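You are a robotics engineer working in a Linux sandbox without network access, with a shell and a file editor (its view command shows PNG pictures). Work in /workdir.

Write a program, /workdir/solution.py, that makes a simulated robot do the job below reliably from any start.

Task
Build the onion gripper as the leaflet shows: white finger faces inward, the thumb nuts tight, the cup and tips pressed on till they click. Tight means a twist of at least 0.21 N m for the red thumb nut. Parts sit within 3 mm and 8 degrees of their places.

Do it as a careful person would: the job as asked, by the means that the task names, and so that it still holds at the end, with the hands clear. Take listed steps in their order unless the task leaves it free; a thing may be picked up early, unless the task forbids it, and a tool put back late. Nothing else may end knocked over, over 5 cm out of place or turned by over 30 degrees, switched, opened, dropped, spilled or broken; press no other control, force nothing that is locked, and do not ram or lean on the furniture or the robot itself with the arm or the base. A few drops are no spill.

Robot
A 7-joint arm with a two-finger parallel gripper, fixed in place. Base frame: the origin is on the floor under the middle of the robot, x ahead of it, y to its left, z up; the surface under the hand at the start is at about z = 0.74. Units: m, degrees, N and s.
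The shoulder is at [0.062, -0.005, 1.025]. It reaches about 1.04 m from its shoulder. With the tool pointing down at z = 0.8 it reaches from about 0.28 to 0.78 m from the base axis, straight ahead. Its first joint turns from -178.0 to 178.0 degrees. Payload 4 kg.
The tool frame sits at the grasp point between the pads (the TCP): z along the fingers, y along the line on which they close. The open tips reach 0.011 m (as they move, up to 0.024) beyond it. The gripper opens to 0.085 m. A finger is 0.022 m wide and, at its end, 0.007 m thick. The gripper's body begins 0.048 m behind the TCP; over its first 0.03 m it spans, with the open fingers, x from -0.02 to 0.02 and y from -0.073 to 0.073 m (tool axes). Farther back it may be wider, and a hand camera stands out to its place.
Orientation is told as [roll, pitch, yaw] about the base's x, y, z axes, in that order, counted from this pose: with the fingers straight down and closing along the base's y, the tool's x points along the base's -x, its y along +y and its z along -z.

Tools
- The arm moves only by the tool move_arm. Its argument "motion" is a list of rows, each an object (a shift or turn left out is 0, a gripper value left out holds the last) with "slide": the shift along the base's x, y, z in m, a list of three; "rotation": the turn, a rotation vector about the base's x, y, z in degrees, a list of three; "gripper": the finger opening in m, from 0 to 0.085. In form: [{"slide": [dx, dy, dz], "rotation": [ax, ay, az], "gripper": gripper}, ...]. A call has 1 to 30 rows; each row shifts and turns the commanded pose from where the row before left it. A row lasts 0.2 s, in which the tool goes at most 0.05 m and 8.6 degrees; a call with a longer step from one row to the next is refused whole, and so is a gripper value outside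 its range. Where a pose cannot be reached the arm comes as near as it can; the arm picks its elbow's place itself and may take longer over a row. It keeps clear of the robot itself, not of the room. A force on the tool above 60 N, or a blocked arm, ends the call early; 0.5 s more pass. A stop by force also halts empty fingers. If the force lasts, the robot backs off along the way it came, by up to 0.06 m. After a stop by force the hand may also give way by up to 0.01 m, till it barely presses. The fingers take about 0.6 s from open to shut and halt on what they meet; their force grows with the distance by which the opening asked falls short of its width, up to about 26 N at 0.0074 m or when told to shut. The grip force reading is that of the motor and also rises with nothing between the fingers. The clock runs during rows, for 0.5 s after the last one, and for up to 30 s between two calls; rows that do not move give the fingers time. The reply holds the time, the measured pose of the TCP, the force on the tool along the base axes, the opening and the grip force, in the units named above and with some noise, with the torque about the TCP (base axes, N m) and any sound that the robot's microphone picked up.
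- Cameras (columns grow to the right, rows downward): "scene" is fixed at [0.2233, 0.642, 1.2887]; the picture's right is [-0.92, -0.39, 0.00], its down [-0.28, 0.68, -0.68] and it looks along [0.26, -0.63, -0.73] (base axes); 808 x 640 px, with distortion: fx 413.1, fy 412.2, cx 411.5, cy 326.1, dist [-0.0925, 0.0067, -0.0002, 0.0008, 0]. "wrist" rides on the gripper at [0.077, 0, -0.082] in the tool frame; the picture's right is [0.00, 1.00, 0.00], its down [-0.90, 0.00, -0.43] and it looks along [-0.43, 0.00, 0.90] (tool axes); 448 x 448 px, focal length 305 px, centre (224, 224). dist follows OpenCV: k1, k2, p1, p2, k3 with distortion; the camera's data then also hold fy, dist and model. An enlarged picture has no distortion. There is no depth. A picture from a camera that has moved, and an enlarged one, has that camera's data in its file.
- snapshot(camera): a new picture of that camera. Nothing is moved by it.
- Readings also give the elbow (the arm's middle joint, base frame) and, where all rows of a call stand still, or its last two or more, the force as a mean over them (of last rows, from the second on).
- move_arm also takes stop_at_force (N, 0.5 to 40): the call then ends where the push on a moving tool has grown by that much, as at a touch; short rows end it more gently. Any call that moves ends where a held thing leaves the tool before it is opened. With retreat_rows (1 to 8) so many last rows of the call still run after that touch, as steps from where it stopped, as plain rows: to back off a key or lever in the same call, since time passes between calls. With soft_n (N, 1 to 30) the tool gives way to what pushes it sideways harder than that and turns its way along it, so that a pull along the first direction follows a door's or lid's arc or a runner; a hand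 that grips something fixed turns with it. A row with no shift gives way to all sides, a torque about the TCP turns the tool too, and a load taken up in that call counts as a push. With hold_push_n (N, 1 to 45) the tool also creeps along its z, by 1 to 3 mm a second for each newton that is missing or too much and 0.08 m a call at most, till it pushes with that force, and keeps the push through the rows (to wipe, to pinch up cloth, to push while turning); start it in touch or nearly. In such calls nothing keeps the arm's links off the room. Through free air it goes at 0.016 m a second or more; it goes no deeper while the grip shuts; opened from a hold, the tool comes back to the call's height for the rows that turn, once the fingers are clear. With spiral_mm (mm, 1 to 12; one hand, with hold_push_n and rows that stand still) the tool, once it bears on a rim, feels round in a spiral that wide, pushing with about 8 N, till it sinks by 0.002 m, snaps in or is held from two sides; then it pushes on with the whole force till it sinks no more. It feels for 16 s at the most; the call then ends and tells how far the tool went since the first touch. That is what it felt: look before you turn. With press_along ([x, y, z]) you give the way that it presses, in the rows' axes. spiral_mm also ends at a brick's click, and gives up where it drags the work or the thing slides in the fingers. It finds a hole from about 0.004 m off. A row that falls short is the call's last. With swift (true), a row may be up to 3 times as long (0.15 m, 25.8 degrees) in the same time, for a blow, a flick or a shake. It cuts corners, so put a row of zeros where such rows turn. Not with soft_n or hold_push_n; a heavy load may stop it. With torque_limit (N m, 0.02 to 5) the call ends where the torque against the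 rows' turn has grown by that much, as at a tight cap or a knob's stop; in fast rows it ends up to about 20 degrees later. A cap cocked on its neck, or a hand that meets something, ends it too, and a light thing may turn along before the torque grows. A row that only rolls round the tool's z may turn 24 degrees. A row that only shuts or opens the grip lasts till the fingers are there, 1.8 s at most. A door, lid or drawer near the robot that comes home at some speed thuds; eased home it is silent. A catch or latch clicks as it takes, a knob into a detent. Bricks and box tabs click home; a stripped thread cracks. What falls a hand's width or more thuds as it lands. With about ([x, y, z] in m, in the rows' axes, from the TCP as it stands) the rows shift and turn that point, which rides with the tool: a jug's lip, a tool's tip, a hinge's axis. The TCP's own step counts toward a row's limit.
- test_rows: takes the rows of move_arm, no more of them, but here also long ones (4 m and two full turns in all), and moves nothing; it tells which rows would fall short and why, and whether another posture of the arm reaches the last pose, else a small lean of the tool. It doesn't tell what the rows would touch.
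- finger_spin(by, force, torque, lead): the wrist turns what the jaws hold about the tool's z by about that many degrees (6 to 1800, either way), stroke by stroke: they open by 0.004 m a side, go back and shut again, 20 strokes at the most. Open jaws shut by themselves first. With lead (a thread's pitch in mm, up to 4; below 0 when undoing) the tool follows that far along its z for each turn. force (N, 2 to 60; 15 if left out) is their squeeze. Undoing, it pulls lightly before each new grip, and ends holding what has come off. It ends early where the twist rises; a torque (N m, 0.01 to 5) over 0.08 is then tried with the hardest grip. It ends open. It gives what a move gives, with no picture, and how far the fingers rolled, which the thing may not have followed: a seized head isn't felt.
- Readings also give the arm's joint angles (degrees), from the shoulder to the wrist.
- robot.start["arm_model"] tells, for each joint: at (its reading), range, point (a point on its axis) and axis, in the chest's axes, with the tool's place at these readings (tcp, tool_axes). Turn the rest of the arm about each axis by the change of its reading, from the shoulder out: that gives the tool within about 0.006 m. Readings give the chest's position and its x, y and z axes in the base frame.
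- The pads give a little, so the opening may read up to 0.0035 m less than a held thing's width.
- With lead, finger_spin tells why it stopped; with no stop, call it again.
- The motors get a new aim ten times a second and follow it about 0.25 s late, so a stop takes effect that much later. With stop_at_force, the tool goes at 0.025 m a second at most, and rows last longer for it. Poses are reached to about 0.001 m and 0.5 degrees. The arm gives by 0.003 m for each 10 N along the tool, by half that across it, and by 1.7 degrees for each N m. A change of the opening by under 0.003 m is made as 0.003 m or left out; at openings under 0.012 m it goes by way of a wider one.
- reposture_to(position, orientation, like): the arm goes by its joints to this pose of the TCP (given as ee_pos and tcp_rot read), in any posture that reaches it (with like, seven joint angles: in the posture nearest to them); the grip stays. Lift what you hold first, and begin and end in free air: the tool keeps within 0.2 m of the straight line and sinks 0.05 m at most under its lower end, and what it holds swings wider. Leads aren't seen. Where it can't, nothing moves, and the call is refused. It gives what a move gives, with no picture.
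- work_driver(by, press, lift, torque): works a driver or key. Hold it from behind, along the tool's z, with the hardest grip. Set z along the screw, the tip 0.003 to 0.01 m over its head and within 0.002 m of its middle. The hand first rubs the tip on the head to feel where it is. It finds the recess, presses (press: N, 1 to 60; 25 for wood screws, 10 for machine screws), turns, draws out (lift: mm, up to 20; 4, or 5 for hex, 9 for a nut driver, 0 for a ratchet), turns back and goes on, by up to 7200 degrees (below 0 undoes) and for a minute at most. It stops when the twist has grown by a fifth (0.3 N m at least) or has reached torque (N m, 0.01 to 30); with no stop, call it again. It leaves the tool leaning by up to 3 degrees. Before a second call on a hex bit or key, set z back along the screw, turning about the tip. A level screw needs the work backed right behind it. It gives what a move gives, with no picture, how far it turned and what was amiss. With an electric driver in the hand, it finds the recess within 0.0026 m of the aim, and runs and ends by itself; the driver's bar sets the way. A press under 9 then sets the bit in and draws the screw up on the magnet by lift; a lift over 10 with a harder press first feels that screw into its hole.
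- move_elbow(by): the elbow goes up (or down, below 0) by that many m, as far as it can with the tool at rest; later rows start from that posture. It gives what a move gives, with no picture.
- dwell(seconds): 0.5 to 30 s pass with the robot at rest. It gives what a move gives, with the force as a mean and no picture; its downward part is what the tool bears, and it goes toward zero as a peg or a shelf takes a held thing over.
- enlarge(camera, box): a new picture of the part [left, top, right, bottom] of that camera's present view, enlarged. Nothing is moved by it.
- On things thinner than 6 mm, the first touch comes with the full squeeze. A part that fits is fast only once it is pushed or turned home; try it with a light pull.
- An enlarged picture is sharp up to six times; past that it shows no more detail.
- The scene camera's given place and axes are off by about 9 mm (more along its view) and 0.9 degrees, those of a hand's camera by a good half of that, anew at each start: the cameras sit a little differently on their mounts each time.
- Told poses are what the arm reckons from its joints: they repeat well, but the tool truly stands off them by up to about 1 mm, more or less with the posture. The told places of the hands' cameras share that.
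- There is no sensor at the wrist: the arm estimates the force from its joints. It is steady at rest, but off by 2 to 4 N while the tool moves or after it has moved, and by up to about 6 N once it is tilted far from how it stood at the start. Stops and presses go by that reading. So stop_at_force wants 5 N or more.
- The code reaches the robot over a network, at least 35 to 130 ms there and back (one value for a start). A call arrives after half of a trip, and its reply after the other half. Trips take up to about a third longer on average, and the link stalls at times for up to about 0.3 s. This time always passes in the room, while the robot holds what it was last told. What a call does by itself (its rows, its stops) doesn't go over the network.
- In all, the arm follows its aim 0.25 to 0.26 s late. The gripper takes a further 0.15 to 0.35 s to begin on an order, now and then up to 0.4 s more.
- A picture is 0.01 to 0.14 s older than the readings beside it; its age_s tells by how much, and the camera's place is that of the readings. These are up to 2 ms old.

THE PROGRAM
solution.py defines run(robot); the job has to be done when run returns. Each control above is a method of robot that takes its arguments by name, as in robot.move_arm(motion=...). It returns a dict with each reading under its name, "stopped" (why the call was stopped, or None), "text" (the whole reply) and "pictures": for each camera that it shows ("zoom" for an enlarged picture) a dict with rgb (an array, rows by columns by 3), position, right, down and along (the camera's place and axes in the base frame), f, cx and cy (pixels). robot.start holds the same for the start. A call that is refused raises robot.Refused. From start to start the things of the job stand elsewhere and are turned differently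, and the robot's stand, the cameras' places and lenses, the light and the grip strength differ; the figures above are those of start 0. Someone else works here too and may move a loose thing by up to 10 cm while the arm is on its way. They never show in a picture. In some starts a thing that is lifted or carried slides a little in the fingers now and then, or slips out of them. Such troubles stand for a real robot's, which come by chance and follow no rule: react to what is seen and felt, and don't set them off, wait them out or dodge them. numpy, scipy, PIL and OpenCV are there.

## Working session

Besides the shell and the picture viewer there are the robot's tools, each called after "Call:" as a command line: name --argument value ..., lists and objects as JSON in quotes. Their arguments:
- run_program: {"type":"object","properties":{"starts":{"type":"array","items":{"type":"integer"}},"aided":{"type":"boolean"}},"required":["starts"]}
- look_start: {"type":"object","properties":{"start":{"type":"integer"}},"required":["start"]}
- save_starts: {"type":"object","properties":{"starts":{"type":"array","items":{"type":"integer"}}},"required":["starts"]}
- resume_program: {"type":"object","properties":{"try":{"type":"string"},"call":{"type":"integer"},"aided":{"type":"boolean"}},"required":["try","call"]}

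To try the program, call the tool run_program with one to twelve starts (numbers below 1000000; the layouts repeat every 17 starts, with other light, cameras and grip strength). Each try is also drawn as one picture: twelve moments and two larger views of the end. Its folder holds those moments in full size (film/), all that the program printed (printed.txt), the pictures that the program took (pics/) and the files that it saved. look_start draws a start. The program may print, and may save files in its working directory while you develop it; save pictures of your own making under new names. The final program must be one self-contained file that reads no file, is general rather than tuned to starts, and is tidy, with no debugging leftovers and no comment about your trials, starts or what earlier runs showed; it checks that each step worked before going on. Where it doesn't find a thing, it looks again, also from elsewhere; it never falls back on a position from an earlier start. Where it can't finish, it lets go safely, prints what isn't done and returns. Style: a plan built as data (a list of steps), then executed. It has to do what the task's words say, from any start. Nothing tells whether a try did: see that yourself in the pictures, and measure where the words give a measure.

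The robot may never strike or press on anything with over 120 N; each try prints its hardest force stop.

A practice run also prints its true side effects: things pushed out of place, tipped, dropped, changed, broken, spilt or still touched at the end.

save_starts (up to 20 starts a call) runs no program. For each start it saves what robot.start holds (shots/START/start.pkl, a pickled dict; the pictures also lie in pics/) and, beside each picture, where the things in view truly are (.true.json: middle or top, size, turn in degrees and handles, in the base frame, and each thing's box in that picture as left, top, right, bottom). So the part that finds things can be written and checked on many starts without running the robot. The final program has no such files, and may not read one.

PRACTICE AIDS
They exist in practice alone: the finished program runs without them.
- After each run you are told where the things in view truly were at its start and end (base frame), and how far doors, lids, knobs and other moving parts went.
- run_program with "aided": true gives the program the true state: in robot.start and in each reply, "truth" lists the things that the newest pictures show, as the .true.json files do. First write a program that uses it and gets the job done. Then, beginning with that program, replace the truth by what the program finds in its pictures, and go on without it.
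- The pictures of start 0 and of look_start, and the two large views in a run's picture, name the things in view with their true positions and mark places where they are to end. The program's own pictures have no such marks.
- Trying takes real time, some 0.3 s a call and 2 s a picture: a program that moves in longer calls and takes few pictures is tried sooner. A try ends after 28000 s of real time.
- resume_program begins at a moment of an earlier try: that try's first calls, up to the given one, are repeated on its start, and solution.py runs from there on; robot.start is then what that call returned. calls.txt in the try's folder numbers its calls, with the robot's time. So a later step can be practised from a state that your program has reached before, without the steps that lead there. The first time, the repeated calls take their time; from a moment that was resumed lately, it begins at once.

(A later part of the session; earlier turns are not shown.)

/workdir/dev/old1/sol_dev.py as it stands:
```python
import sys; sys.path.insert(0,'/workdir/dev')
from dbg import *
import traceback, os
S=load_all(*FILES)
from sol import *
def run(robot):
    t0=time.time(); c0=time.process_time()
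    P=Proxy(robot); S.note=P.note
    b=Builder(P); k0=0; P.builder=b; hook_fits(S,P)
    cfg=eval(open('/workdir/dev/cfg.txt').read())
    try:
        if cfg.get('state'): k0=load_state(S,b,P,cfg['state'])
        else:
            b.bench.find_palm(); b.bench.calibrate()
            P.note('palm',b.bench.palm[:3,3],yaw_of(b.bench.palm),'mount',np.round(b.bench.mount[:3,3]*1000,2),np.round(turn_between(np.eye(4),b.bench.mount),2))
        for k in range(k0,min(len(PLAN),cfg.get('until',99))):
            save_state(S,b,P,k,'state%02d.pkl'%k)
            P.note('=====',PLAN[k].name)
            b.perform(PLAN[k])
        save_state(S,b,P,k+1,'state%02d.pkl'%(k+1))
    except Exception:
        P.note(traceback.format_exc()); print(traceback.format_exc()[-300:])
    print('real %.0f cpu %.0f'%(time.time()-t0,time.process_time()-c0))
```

```bash
cd /workdir; ls runs/043_start37 runs/043_start66; cat runs/043_start37/printed.txt; cat runs/043_start66/printed.txt; grep -n "SETBACK\|DROP\|drop" runs/043_start37/notes.txt runs/043_start66/notes.txt | head -30; cat dev/hook_drop.py; cat dev/dbg.py
```

```text
runs/043_start37:
calls.txt
film
film.png
fits
notes.txt
pics
printed.txt
setback318.pkl
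setback357.pkl
setback396.pkl
setback434.pkl
setback472.pkl
solution.py
state01.pkl
state02.pkl
state03.pkl
state04.pkl
state05.pkl
state06.pkl
state07.pkl
state08.pkl
state09.pkl
state10.pkl
state11.pkl
trace.txt

runs/043_start66:
calls.txt
film
film.png
fits
notes.txt
pics
printed.txt
setback353.pkl
setback474.pkl
setback598.pkl
setback743.pkl
setback881.pkl
solution.py
state01.pkl
state02.pkl
state03.pkl
state04.pkl
state05.pkl
state06.pkl
state07.pkl
state08.pkl
state09.pkl
state10.pkl
state11.pkl
trace.txt
plate on: the plate slipped out of the hand
plate on: the palm was not found
plate on: the palm was not found
plate on: the palm was not found
plate on: the palm was not found
plate on: the palm was not found
GAVE UP at plate on
real 434 cpu 62
plate on: the plate slipped out of the hand
plate on: no plate was found
plate on: no plate was found
plate on: no plate was found
plate on: no plate was found
plate on: no plate was found
GAVE UP at plate on
real 956 cpu 262
runs/043_start37/notes.txt:136:[316 362s] DROP plate 0.85 [0.5702 0.2485 0.9088]
runs/043_start37/notes.txt:137:[318 365s] SETBACK plate on the plate slipped out of the hand [0.57  0.248 0.909]
runs/043_start37/notes.txt:151:[357 412s] SETBACK plate on the palm was not found [0.779 0.326 1.032]
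runs/043_start37/notes.txt:165:[396 460s] SETBACK plate on the palm was not found [0.78  0.325 1.033]
runs/043_start37/notes.txt:179:[434 507s] SETBACK plate on the palm was not found [0.779 0.325 1.033]
runs/043_start37/notes.txt:193:[472 554s] SETBACK plate on the palm was not found [0.779 0.326 1.032]
runs/043_start37/notes.txt:208:[514 605s] SETBACK plate on the palm was not found [0.779 0.326 1.033]
runs/043_start66/notes.txt:142:[351 438s] DROP plate 0.6 [0.7177 0.13   0.9094]
runs/043_start66/notes.txt:143:[353 441s] SETBACK plate on the plate slipped out of the hand [0.718 0.13  0.909]
runs/043_start66/notes.txt:165:[474 609s] SETBACK plate on no plate was found [0.558 0.104 1.032]
runs/043_start66/notes.txt:189:[598 776s] SETBACK plate on no plate was found [0.559 0.102 1.033]
runs/043_start66/notes.txt:217:[743 979s] SETBACK plate on no plate was found [0.558 0.103 1.032]
runs/043_start66/notes.txt:243:[881 1152s] SETBACK plate on no plate was found [0.763 0.021 1.032]
runs/043_start66/notes.txt:265:[995 1302s] SETBACK plate on no plate was found [0.559 0.103 1.033]
# drops one part on purpose, on the way to the palm or over it
for _lay in range(99):
    try: os.mkdir('/workdir/dev/slots/%d'%_lay); break
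    except FileExistsError: pass
P.note('CONFIG',cfg['drops'][_lay])
_kind,_share,_nth,cfg['until']=cfg['drops'][_lay]
def _install(b=b,P=P,S=S,_kind=_kind,_share=_share,_nth=_nth):
    travel=b.arm.travel; seen=[0]
    def t(pose,height,opening=None):
        arm=b.arm
        if arm.held and arm.held.kind.name==_kind and sys._getframe(1).f_code.co_name=='bring':
            seen[0]+=1
            if seen[0]==_nth and _share=='palm':
                be=b.bench; old=be.palm; be.palm=S.shifted(old,0.04,-0.045)@S.standing(0,0,0,17); P.note('PALM SHIFT')
                pose=S.within_reach(be.palm@S.inverse(old)@pose)
            elif seen[0]==_nth:
                a=S.lifted(arm.aim,height); ps=S.straight(arm.aim,a,0.025)+arm.swing(a,pose)
                arm.follow(ps[:max(1,int(len(ps)*_share))]); P.note('DROP',_kind,_share,arm.tool[:3,3])
                P.move_arm(motion=[{'gripper':arm.opening+0.01}]); arm.grip(0.0)
        return travel(pose,height,opening)
    b.arm.travel=t
_install()
import pickle, sys
from PIL import Image
def load_all(*names):
    g={'__name__':'sol'}
    import types
    m=types.ModuleType('sol'); sys.modules['sol']=m
    src=''.join(open('/workdir/dev/'+n).read() for n in names)
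    exec(compile(src,'sol','exec'),m.__dict__)
    return m
def overlay(S,view,shape,pose,scale=2,edges=True,reach=1.0,screens=()):
    import cv2, numpy as np
    im=cv2.resize((np.clip(view.rgb,0,1)*255).astype(np.uint8),None,fx=scale,fy=scale,interpolation=cv2.INTER_CUBIC)
    pts,n,h=S.outline(view,shape,pose)
    for p in view.project(S.carry(pose,pts)): cv2.circle(im,tuple(int(v) for v in p*scale-0.0),1,(255,255,0),-1)
    if edges:
        e=S.find_edges(view,shape,pose,reach)
        for p in e[2]: im[min(int(p[1]*scale),im.shape[0]-1),min(int(p[0]*scale),im.shape[1]-1)]=(255,0,255)
    return im
def tile(ims,n,fn='/workdir/pics/a.png'):
    w=max(i.shape[1] for i in ims); h=max(i.shape[0] for i in ims)
    W=Image.new('RGB',(w*n,h*((len(ims)+n-1)//n)))
    for i,im in enumerate(ims): W.paste(Image.fromarray(im),((i%n)*w,(i//n)*h))
    W.save(fn)
FILES=('a_head.py','b_shapes.py','c_vision.py','d_seek.py','e_arm.py','f_bench.py','g_grips.py','h_build.py')
import time
class Proxy:
    """counts calls"""
    def __init__(s,robot,n=0): s._r=robot; s.n=n; s.start=robot.start; s.Refused=robot.Refused; s.clock=0
    def __getattr__(s,name):
        f=getattr(s._r,name)
        def call(**k):
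            s.n+=1; r=f(**k); s.clock=r.get('clock',s.clock); s.last=r
            with open('trace.txt','a') as t: print(s.n,name,len(k.get('motion',())),{a:b for a,b in k.items() if a!='motion'},r.get('ee_pos'),r.get('tcp_rot'),r.get('contact_force'),r.get('grip_width'),r.get('joint angles'),(r.get('stopped') or '')[:60],file=t)
            for key in r:
                if 'sound' in key or 'heard' in key: s.note('SOUND',key,r[key])
            return r
        return call
    def note(s,*a):
        with open('notes.txt','a') as f: print('[%d %.0fs]'%(s.n,s.clock),*a,file=f)
def kind_of(S,name): return {k.name:k for k in S.KINDS}[name]
def save_state(S,b,P,k,fn):
    KEEP=fn.startswith('setback')
    be=b.bench; T=lambda L:[(t.kind.name,t.pose,t.studied if t.studied and len(L)<99 and KEEP else []) for t in L]
    d={a:v for a,v in be.__dict__.items() if a not in('robot','arm','loose','fitted')}
    pickle.dump(dict(n=P.n,k=k,bench=d,loose=T(be.loose),fitted=T(be.fitted),aim=b.arm.aim,held=T([b.arm.held]) if b.arm.held else None,source=b.source,drawn=b.drawn),open(fn,'wb'))
    P.note('STATE',fn,'call',P.n)
def load_state(S,b,P,fn):
    d=pickle.load(open(fn,'rb')); be=b.bench; T=lambda L:[S.Thing(kind_of(S,n),*p) for n,*p in L]; b.drawn=d.get('drawn',False)
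    be.__dict__.update(d['bench']); be.loose=T(d['loose']); be.fitted=T(d['fitted']); b.arm.aim=d['aim']; P.n=d['n']
    b.arm.held=T(d['held'])[0] if d['held'] else None; b.source=d['source']
    return d['k']
def hook_fits(S,P):
    import cv2, numpy as np, os
    fit0=S.fit; os.makedirs('fits',exist_ok=True); cnt=[0]
    def fit(vs,shape,guess,freedom,reaches=(3.0,1.5,0.8)):
        r=fit0(vs,shape,guess,freedom,reaches); v=vs[0]
        caller=sys._getframe(1).f_code.co_name
        if caller=='<genexpr>' and sys._getframe(3).f_code.co_name=='fit_top_layer' and shape is not S.PALM_LIT: caller='fit_top_layer'
        if caller=='<genexpr>' and sys._getframe(4).f_code.co_name=='sight_pin' and getattr(P,'pin_n',0)!=P.n: caller='sight_pin'; P.pin_n=P.n
        if caller not in('seek','<genexpr>','<listcomp>') and len(vs)==1:
            d=dict(v.__dict__); d['rgb']=cv2.imencode('.png',(np.clip(v.rgb,0,1)*255+.5).astype(np.uint8))[1]; d['open']=cv2.imencode('.png',v.open)[1]
            name=[k for k,o in S.__dict__.items() if o is shape or getattr(o,'shape',None) is shape and isinstance(o,S.Kind)]
            cnt[0]+=1
            pickle.dump(dict(view=d,name=name[0] if name else None,shape=None if name else shape.__dict__,guess=guess,freedom=freedom,reaches=reaches,res=r,tool=P.builder.arm.tool,opening=P.builder.arm.opening),open('fits/%04d_%03d_%s_%s.pkl'%(P.n,cnt[0],caller,name[0] if name else 'x'),'wb'))
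        return r
    S.fit=fit
def load_fit(S,fn):
    import cv2, numpy as np
    d=pickle.load(open(fn,'rb')); v=S.View.__new__(S.View); v.__dict__.update(d['view']); v.rgb=cv2.imdecode(v.rgb,1).astype(np.float32)/255
    v.open=cv2.imdecode(v.open,0) if hasattr(v,'open') else np.pad(np.ones((438,438),np.uint8),5)
    if 'screens' in d: v=v.behind(d['screens'])
    d['view']=v
    if d['name']:
        o=getattr(S,d['name']); d['shape']=o.shape if isinstance(o,S.Kind) else o
    else: d['shape']=S.Shape(**d['shape'])
    return d
def load_pic(S,fn,mount=None):
    import json, numpy as np
    p=json.load(open(fn[:-4]+'.json')); p['rgb']=np.array(Image.open(fn).convert('RGB'))
    return S.View(p) if mount is None else S.View(p,mount)
```

View /workdir/runs/043_start66/film.png

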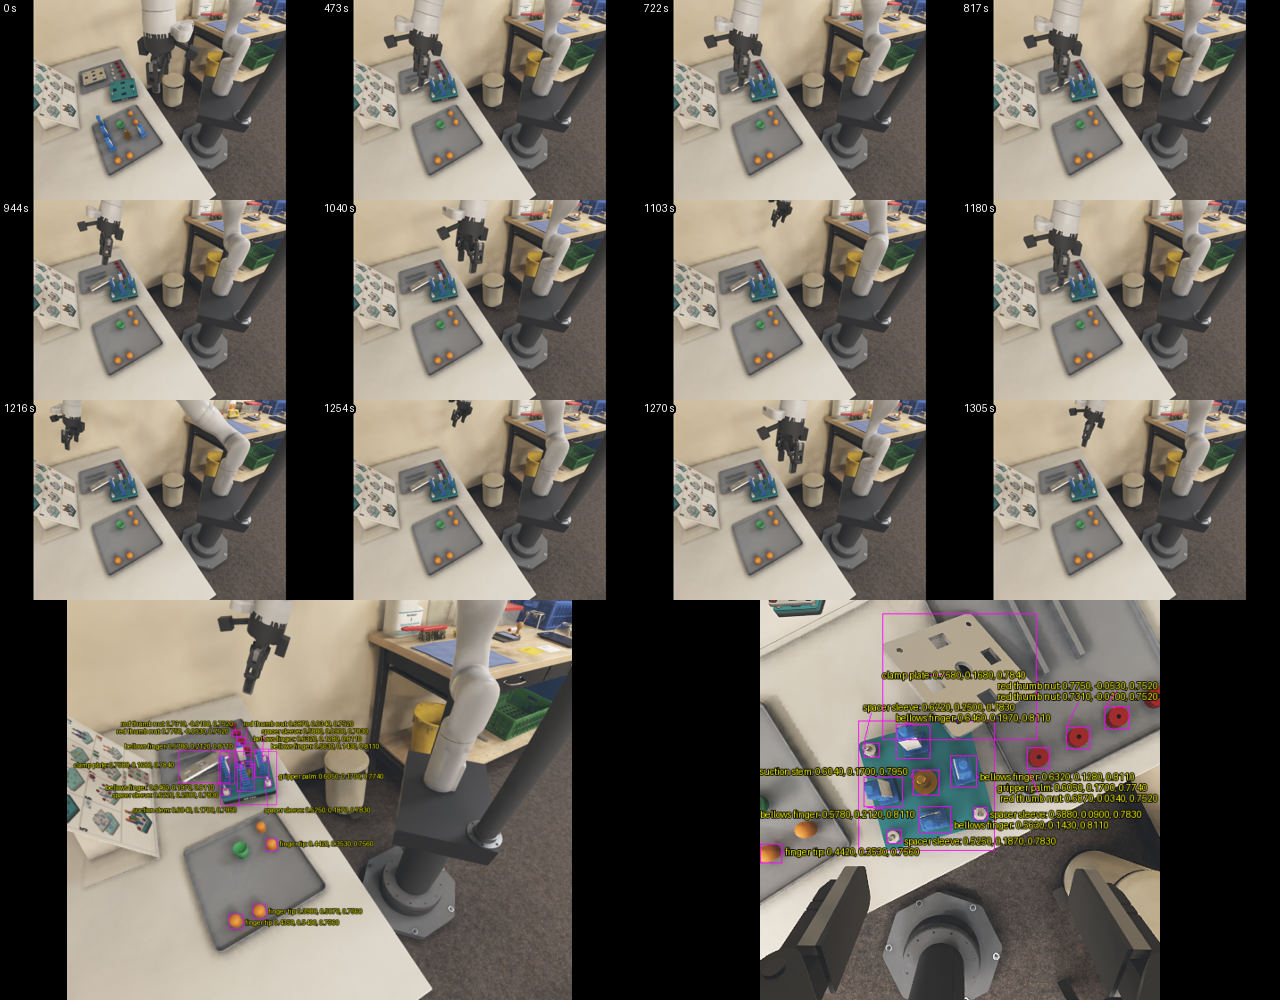

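View /workdir/runs/043_start37/film.png

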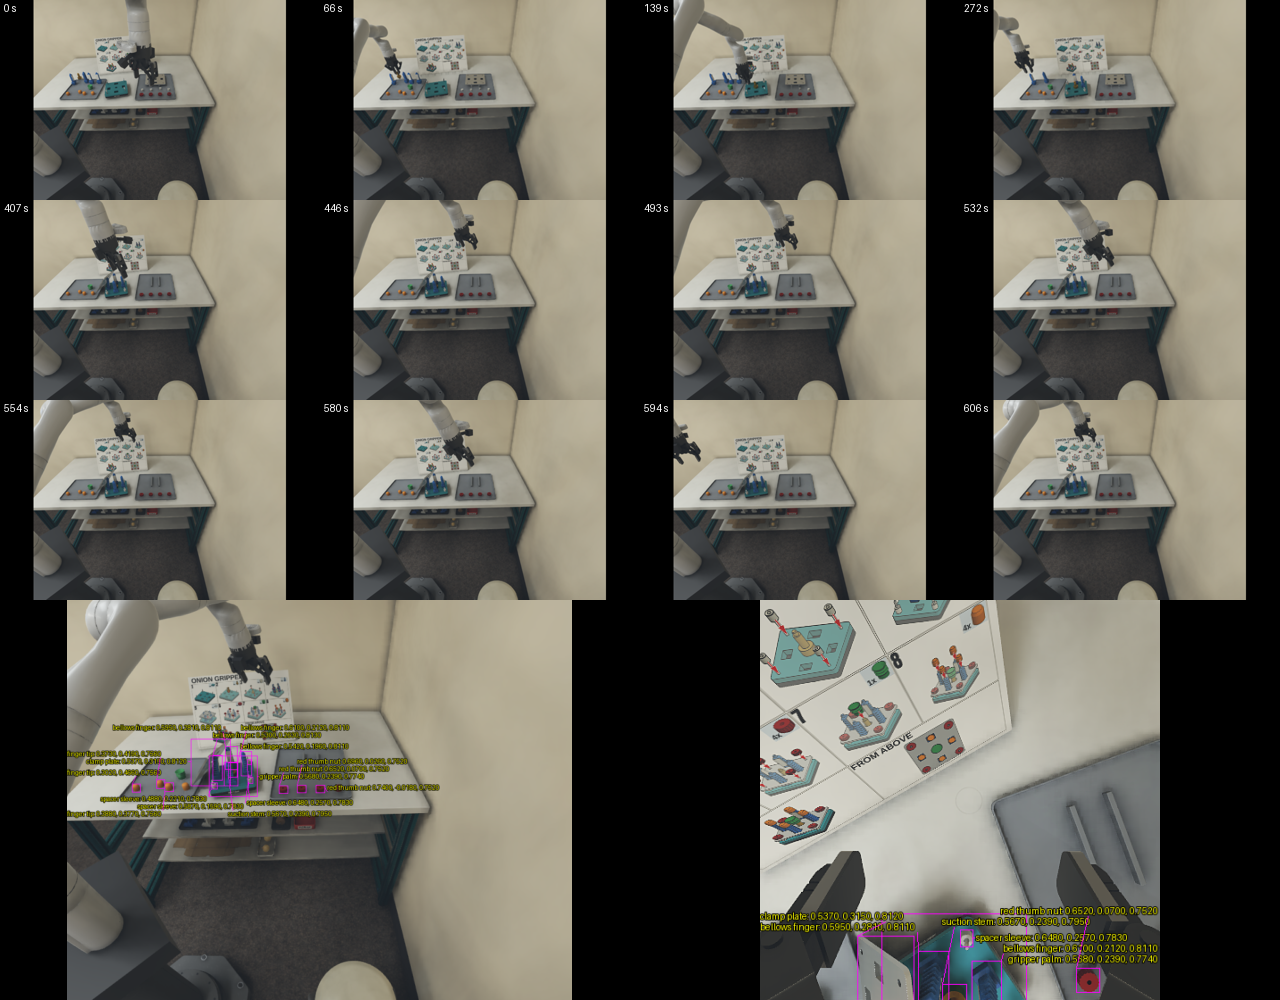

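```bash
cd /workdir; sed -n 140,170p runs/043_start66/notes.txt; sed -n 134,152p runs/043_start37/notes.txt; cat dev/plist.py; cat dev/t25.py
```

```text
[348 435s] gripped plate 0.0632 41.4 lean 9.4
[349 435s] held plate [-0.4  -0.5  -0.01  0.    0.06 -0.02] 1.0 0.0632
[351 438s] DROP plate 0.6 [0.7177 0.13   0.9094]
[353 441s] SETBACK plate on the plate slipped out of the hand [0.718 0.13  0.909]
[353 441s] STATE setback353.pkl call 353
[365 457s] looked for plate [0.119 0.473] ['nut', 'nut', 'nut', 'nut', 'tip', 'tip', 'tip', 'tip', 'cup']
[370 464s] looked for plate [0.833 0.395] ['nut', 'nut', 'nut', 'nut', 'tip', 'tip', 'tip', 'tip', 'cup']
[376 472s] looked for plate [0.523 0.459] ['tip', 'tip', 'tip', 'tip', 'cup', 'nut', 'nut', 'nut', 'nut']
[382 481s] centred [-3.0, 20.5, 2.2, 89.4, 2.2, 44.7, -6.8] [-4. 22.  0. 91.  0. 46. -6.]
[384 482s] looked for plate [ 0.686 -0.119] ['nut', 'nut', 'nut', 'nut', 'tip', 'tip', 'tip', 'tip', 'cup']
[390 488s] looked for plate [0.866 0.024] ['nut', 'nut', 'nut', 'nut', 'tip', 'tip', 'tip', 'tip', 'cup']
[397 498s] looked for plate [0.343 0.317] ['tip', 'tip', 'tip', 'cup', 'nut', 'nut', 'nut', 'nut', 'tip']
[402 504s] looked for plate [ 0.458 -0.091] ['tip', 'tip', 'tip', 'cup', 'nut', 'nut', 'nut', 'nut', 'tip']
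[408 513s] looked for plate [0.893 0.252] ['tip', 'tip', 'tip', 'cup', 'nut', 'nut', 'nut', 'nut', 'tip']
[414 520s] looked for plate [0.605 0.17 ] ['tip', 'nut', 'nut', 'tip', 'tip', 'cup', 'nut', 'nut', 'tip']
[421 529s] looked for plate [0.119 0.473] ['tip', 'nut', 'nut', 'tip', 'tip', 'cup', 'nut', 'nut', 'tip']
[426 537s] looked for plate [0.833 0.395] ['tip', 'nut', 'nut', 'tip', 'tip', 'cup', 'nut', 'nut', 'tip']
[431 546s] looked for plate [0.523 0.459] ['tip', 'tip', 'tip', 'tip', 'cup', 'nut', 'nut', 'nut', 'nut']
[436 554s] looked for plate [ 0.686 -0.119] ['nut', 'nut', 'nut', 'nut', 'tip', 'tip', 'tip', 'tip', 'cup']
[443 563s] looked for plate [0.866 0.024] ['nut', 'nut', 'nut', 'nut', 'tip', 'tip', 'tip', 'tip', 'cup']
[450 574s] looked for plate [0.343 0.317] ['tip', 'tip', 'tip', 'cup', 'nut', 'nut', 'nut', 'nut', 'tip']
[462 592s] studied plate [448.3  97.  771.4] lean 0 0 0.18
[462 592s] looked for plate [ 0.458 -0.091] ['tip', 'tip', 'tip', 'cup', 'nut', 'nut', 'nut', 'nut', 'tip']
[467 600s] looked for plate [0.893 0.252] ['tip', 'tip', 'tip', 'cup', 'nut', 'nut', 'nut', 'nut', 'tip']
[474 609s] looked for plate [0.605 0.17 ] ['tip', 'nut', 'tip', 'tip', 'cup', 'nut', 'nut', 'nut', 'tip']
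[474 609s] SETBACK plate on no plate was found [0.558 0.104 1.032]
[474 609s] STATE setback474.pkl call 474
[478 614s] palm near [0.6052 0.1698 0.739 ] 33.2 0.89
[479 614s] confirm plate [ 0.24 -0.35 -1.83] 0.0 0.21
[486 621s] confirm plate [ 0.81 -2.59 -0.98] 0.0 0.31
[497 635s] looked for plate [0.83  0.395] ['nut', 'tip', 'tip', 'tip', 'cup', 'nut', 'nut', 'nut', 'tip']
[313 358s] gripped plate 0.0629 38.7 lean 2.8
[314 358s] held plate [ 0.1   0.57 -0.36 -0.05 -0.06 -0.19] 1.0 0.0629
[316 362s] DROP plate 0.85 [0.5702 0.2485 0.9088]
[318 365s] SETBACK plate on the plate slipped out of the hand [0.57  0.248 0.909]
[318 365s] STATE setback318.pkl call 318
[322 369s] palm near [0.5682 0.239  0.7398] -32.2 0.69
[325 371s] palm near [0.5685 0.239  0.7395] -32.2 0.69
[329 373s] palm near [0.5686 0.2389 0.7399] -32.2 0.66
[331 375s] palm near [0.5684 0.239  0.7397] -32.2 0.68
[333 378s] palm near [ 0.7211 -0.3189  0.74  ] -32.1 0.0
[336 384s] palm near [0.4518 0.5156 0.74  ] -32.1 0.0
[340 389s] palm near [ 0.6845 -0.0374  0.74  ] -32.1 0.0
[343 394s] palm near [0.6814 0.5169 0.74  ] -32.1 0.0
[346 398s] palm near [0.8459 0.1258 0.74  ] -32.1 0.0
[350 403s] palm near [0.2903 0.3523 0.74  ] -32.1 0.0
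[353 407s] palm near [ 0.4549 -0.0387  0.74  ] -32.1 0.0
[356 412s] palm near [0.8447 0.3554 0.74  ] -32.1 0.0
[357 412s] SETBACK plate on the palm was not found [0.779 0.326 1.032]
[357 412s] STATE setback357.pkl call 357
import sys,glob,json,os
for fn in sorted(glob.glob('/workdir/runs/%s/pics/*.json'%sys.argv[1]),key=lambda f:int(os.path.basename(f).split('_')[0])):
    n=int(os.path.basename(fn).split('_')[0])
    if 'true' in fn or not int(sys.argv[2])<=n<=int(sys.argv[3]): continue
    d=json.load(open(fn)); print(os.path.basename(fn)[:-5],[round(v,2) for v in d['position']],round(d['f']),end='; ')
import sys; sys.path.insert(0,'/workdir/dev')
from dbg import *
S=load_all(*FILES)
from sol import *
S.note=print
class R:
    start=pickle.load(open('/workdir/shots/0/start.pkl','rb')); Refused=Exception
class P: pass
b=Builder(R); load_state(S,b,P,'/workdir/runs/041_start49/setback624.pkl')
be=b.bench; tool=b.arm.aim
for dz in (0,-0.01,-0.02):
  t=shifted(tool,z=dz)
  for k,sol in enumerate(gripper_solids(0.037)):
    pts=carry(t,surface_points([sol],0.002))
    c=sorted((round(clearance(pts,[o])/MM,1),o.kind.name) for o in be.obstacles())[0]
    if c[0]<8: print(dz,k,c)
```

```bash
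cd /workdir; grep -l "plate slipped" runs/*/printed.txt | tr '\n' ' '; echo; for f in $(grep -l "slipped" runs/*/printed.txt); do d=$(dirname $f); if ! grep -q DROP $d/notes.txt 2>/dev/null; then echo $d; grep -m2 "slipped" $d/notes.txt $f 2>/dev/null| cut -c1-200; fi; done; echo '{}' > dev/cfg.txt; cp dev/sol_dev.py solution.py; df -h /workdir | tail -1; du -sh runs
```

```text
runs/025_start3/printed.txt runs/026_start3/printed.txt runs/027_start22/printed.txt runs/043_start37/printed.txt runs/043_start63/printed.txt runs/043_start66/printed.txt 
runs/021_start2
runs/021_start2/notes.txt:[39 52s] SETBACK stem the stem slipped out of the hand tool [0.321 0.526 0.923]
runs/021_start2/printed.txt:stem 39 the stem slipped out of the hand
runs/025_start3
runs/025_start3/notes.txt:[287 353s] SETBACK plate on the plate slipped out of the hand [0.544 0.263 0.908]
runs/025_start3/printed.txt:plate on: the plate slipped out of the hand
runs/026_start3
runs/026_start3/printed.txt:the plate slipped out of the hand clock: 357.5
runs/027_start22
runs/027_start22/notes.txt:[320 372s] SETBACK plate on the plate slipped out of the hand [0.685 0.198 0.908]
runs/027_start22/printed.txt:plate on: the plate slipped out of the hand
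runs/039_start0
runs/039_start0/notes.txt:[654 1167s] SETBACK stem in the stem slipped out of the hand [0.358 0.449 0.927]
runs/039_start0/notes.txt:[1199 2124s] SETBACK stem in the stem slipped out of the hand [0.384 0.477 0.922]
runs/039_start0/printed.txt:stem in: the stem slipped out of the hand
runs/039_start0/printed.txt:stem in: the stem slipped out of the hand
/dev/vda        252G  9.0G   73G  12% /
7.5G	runs
```

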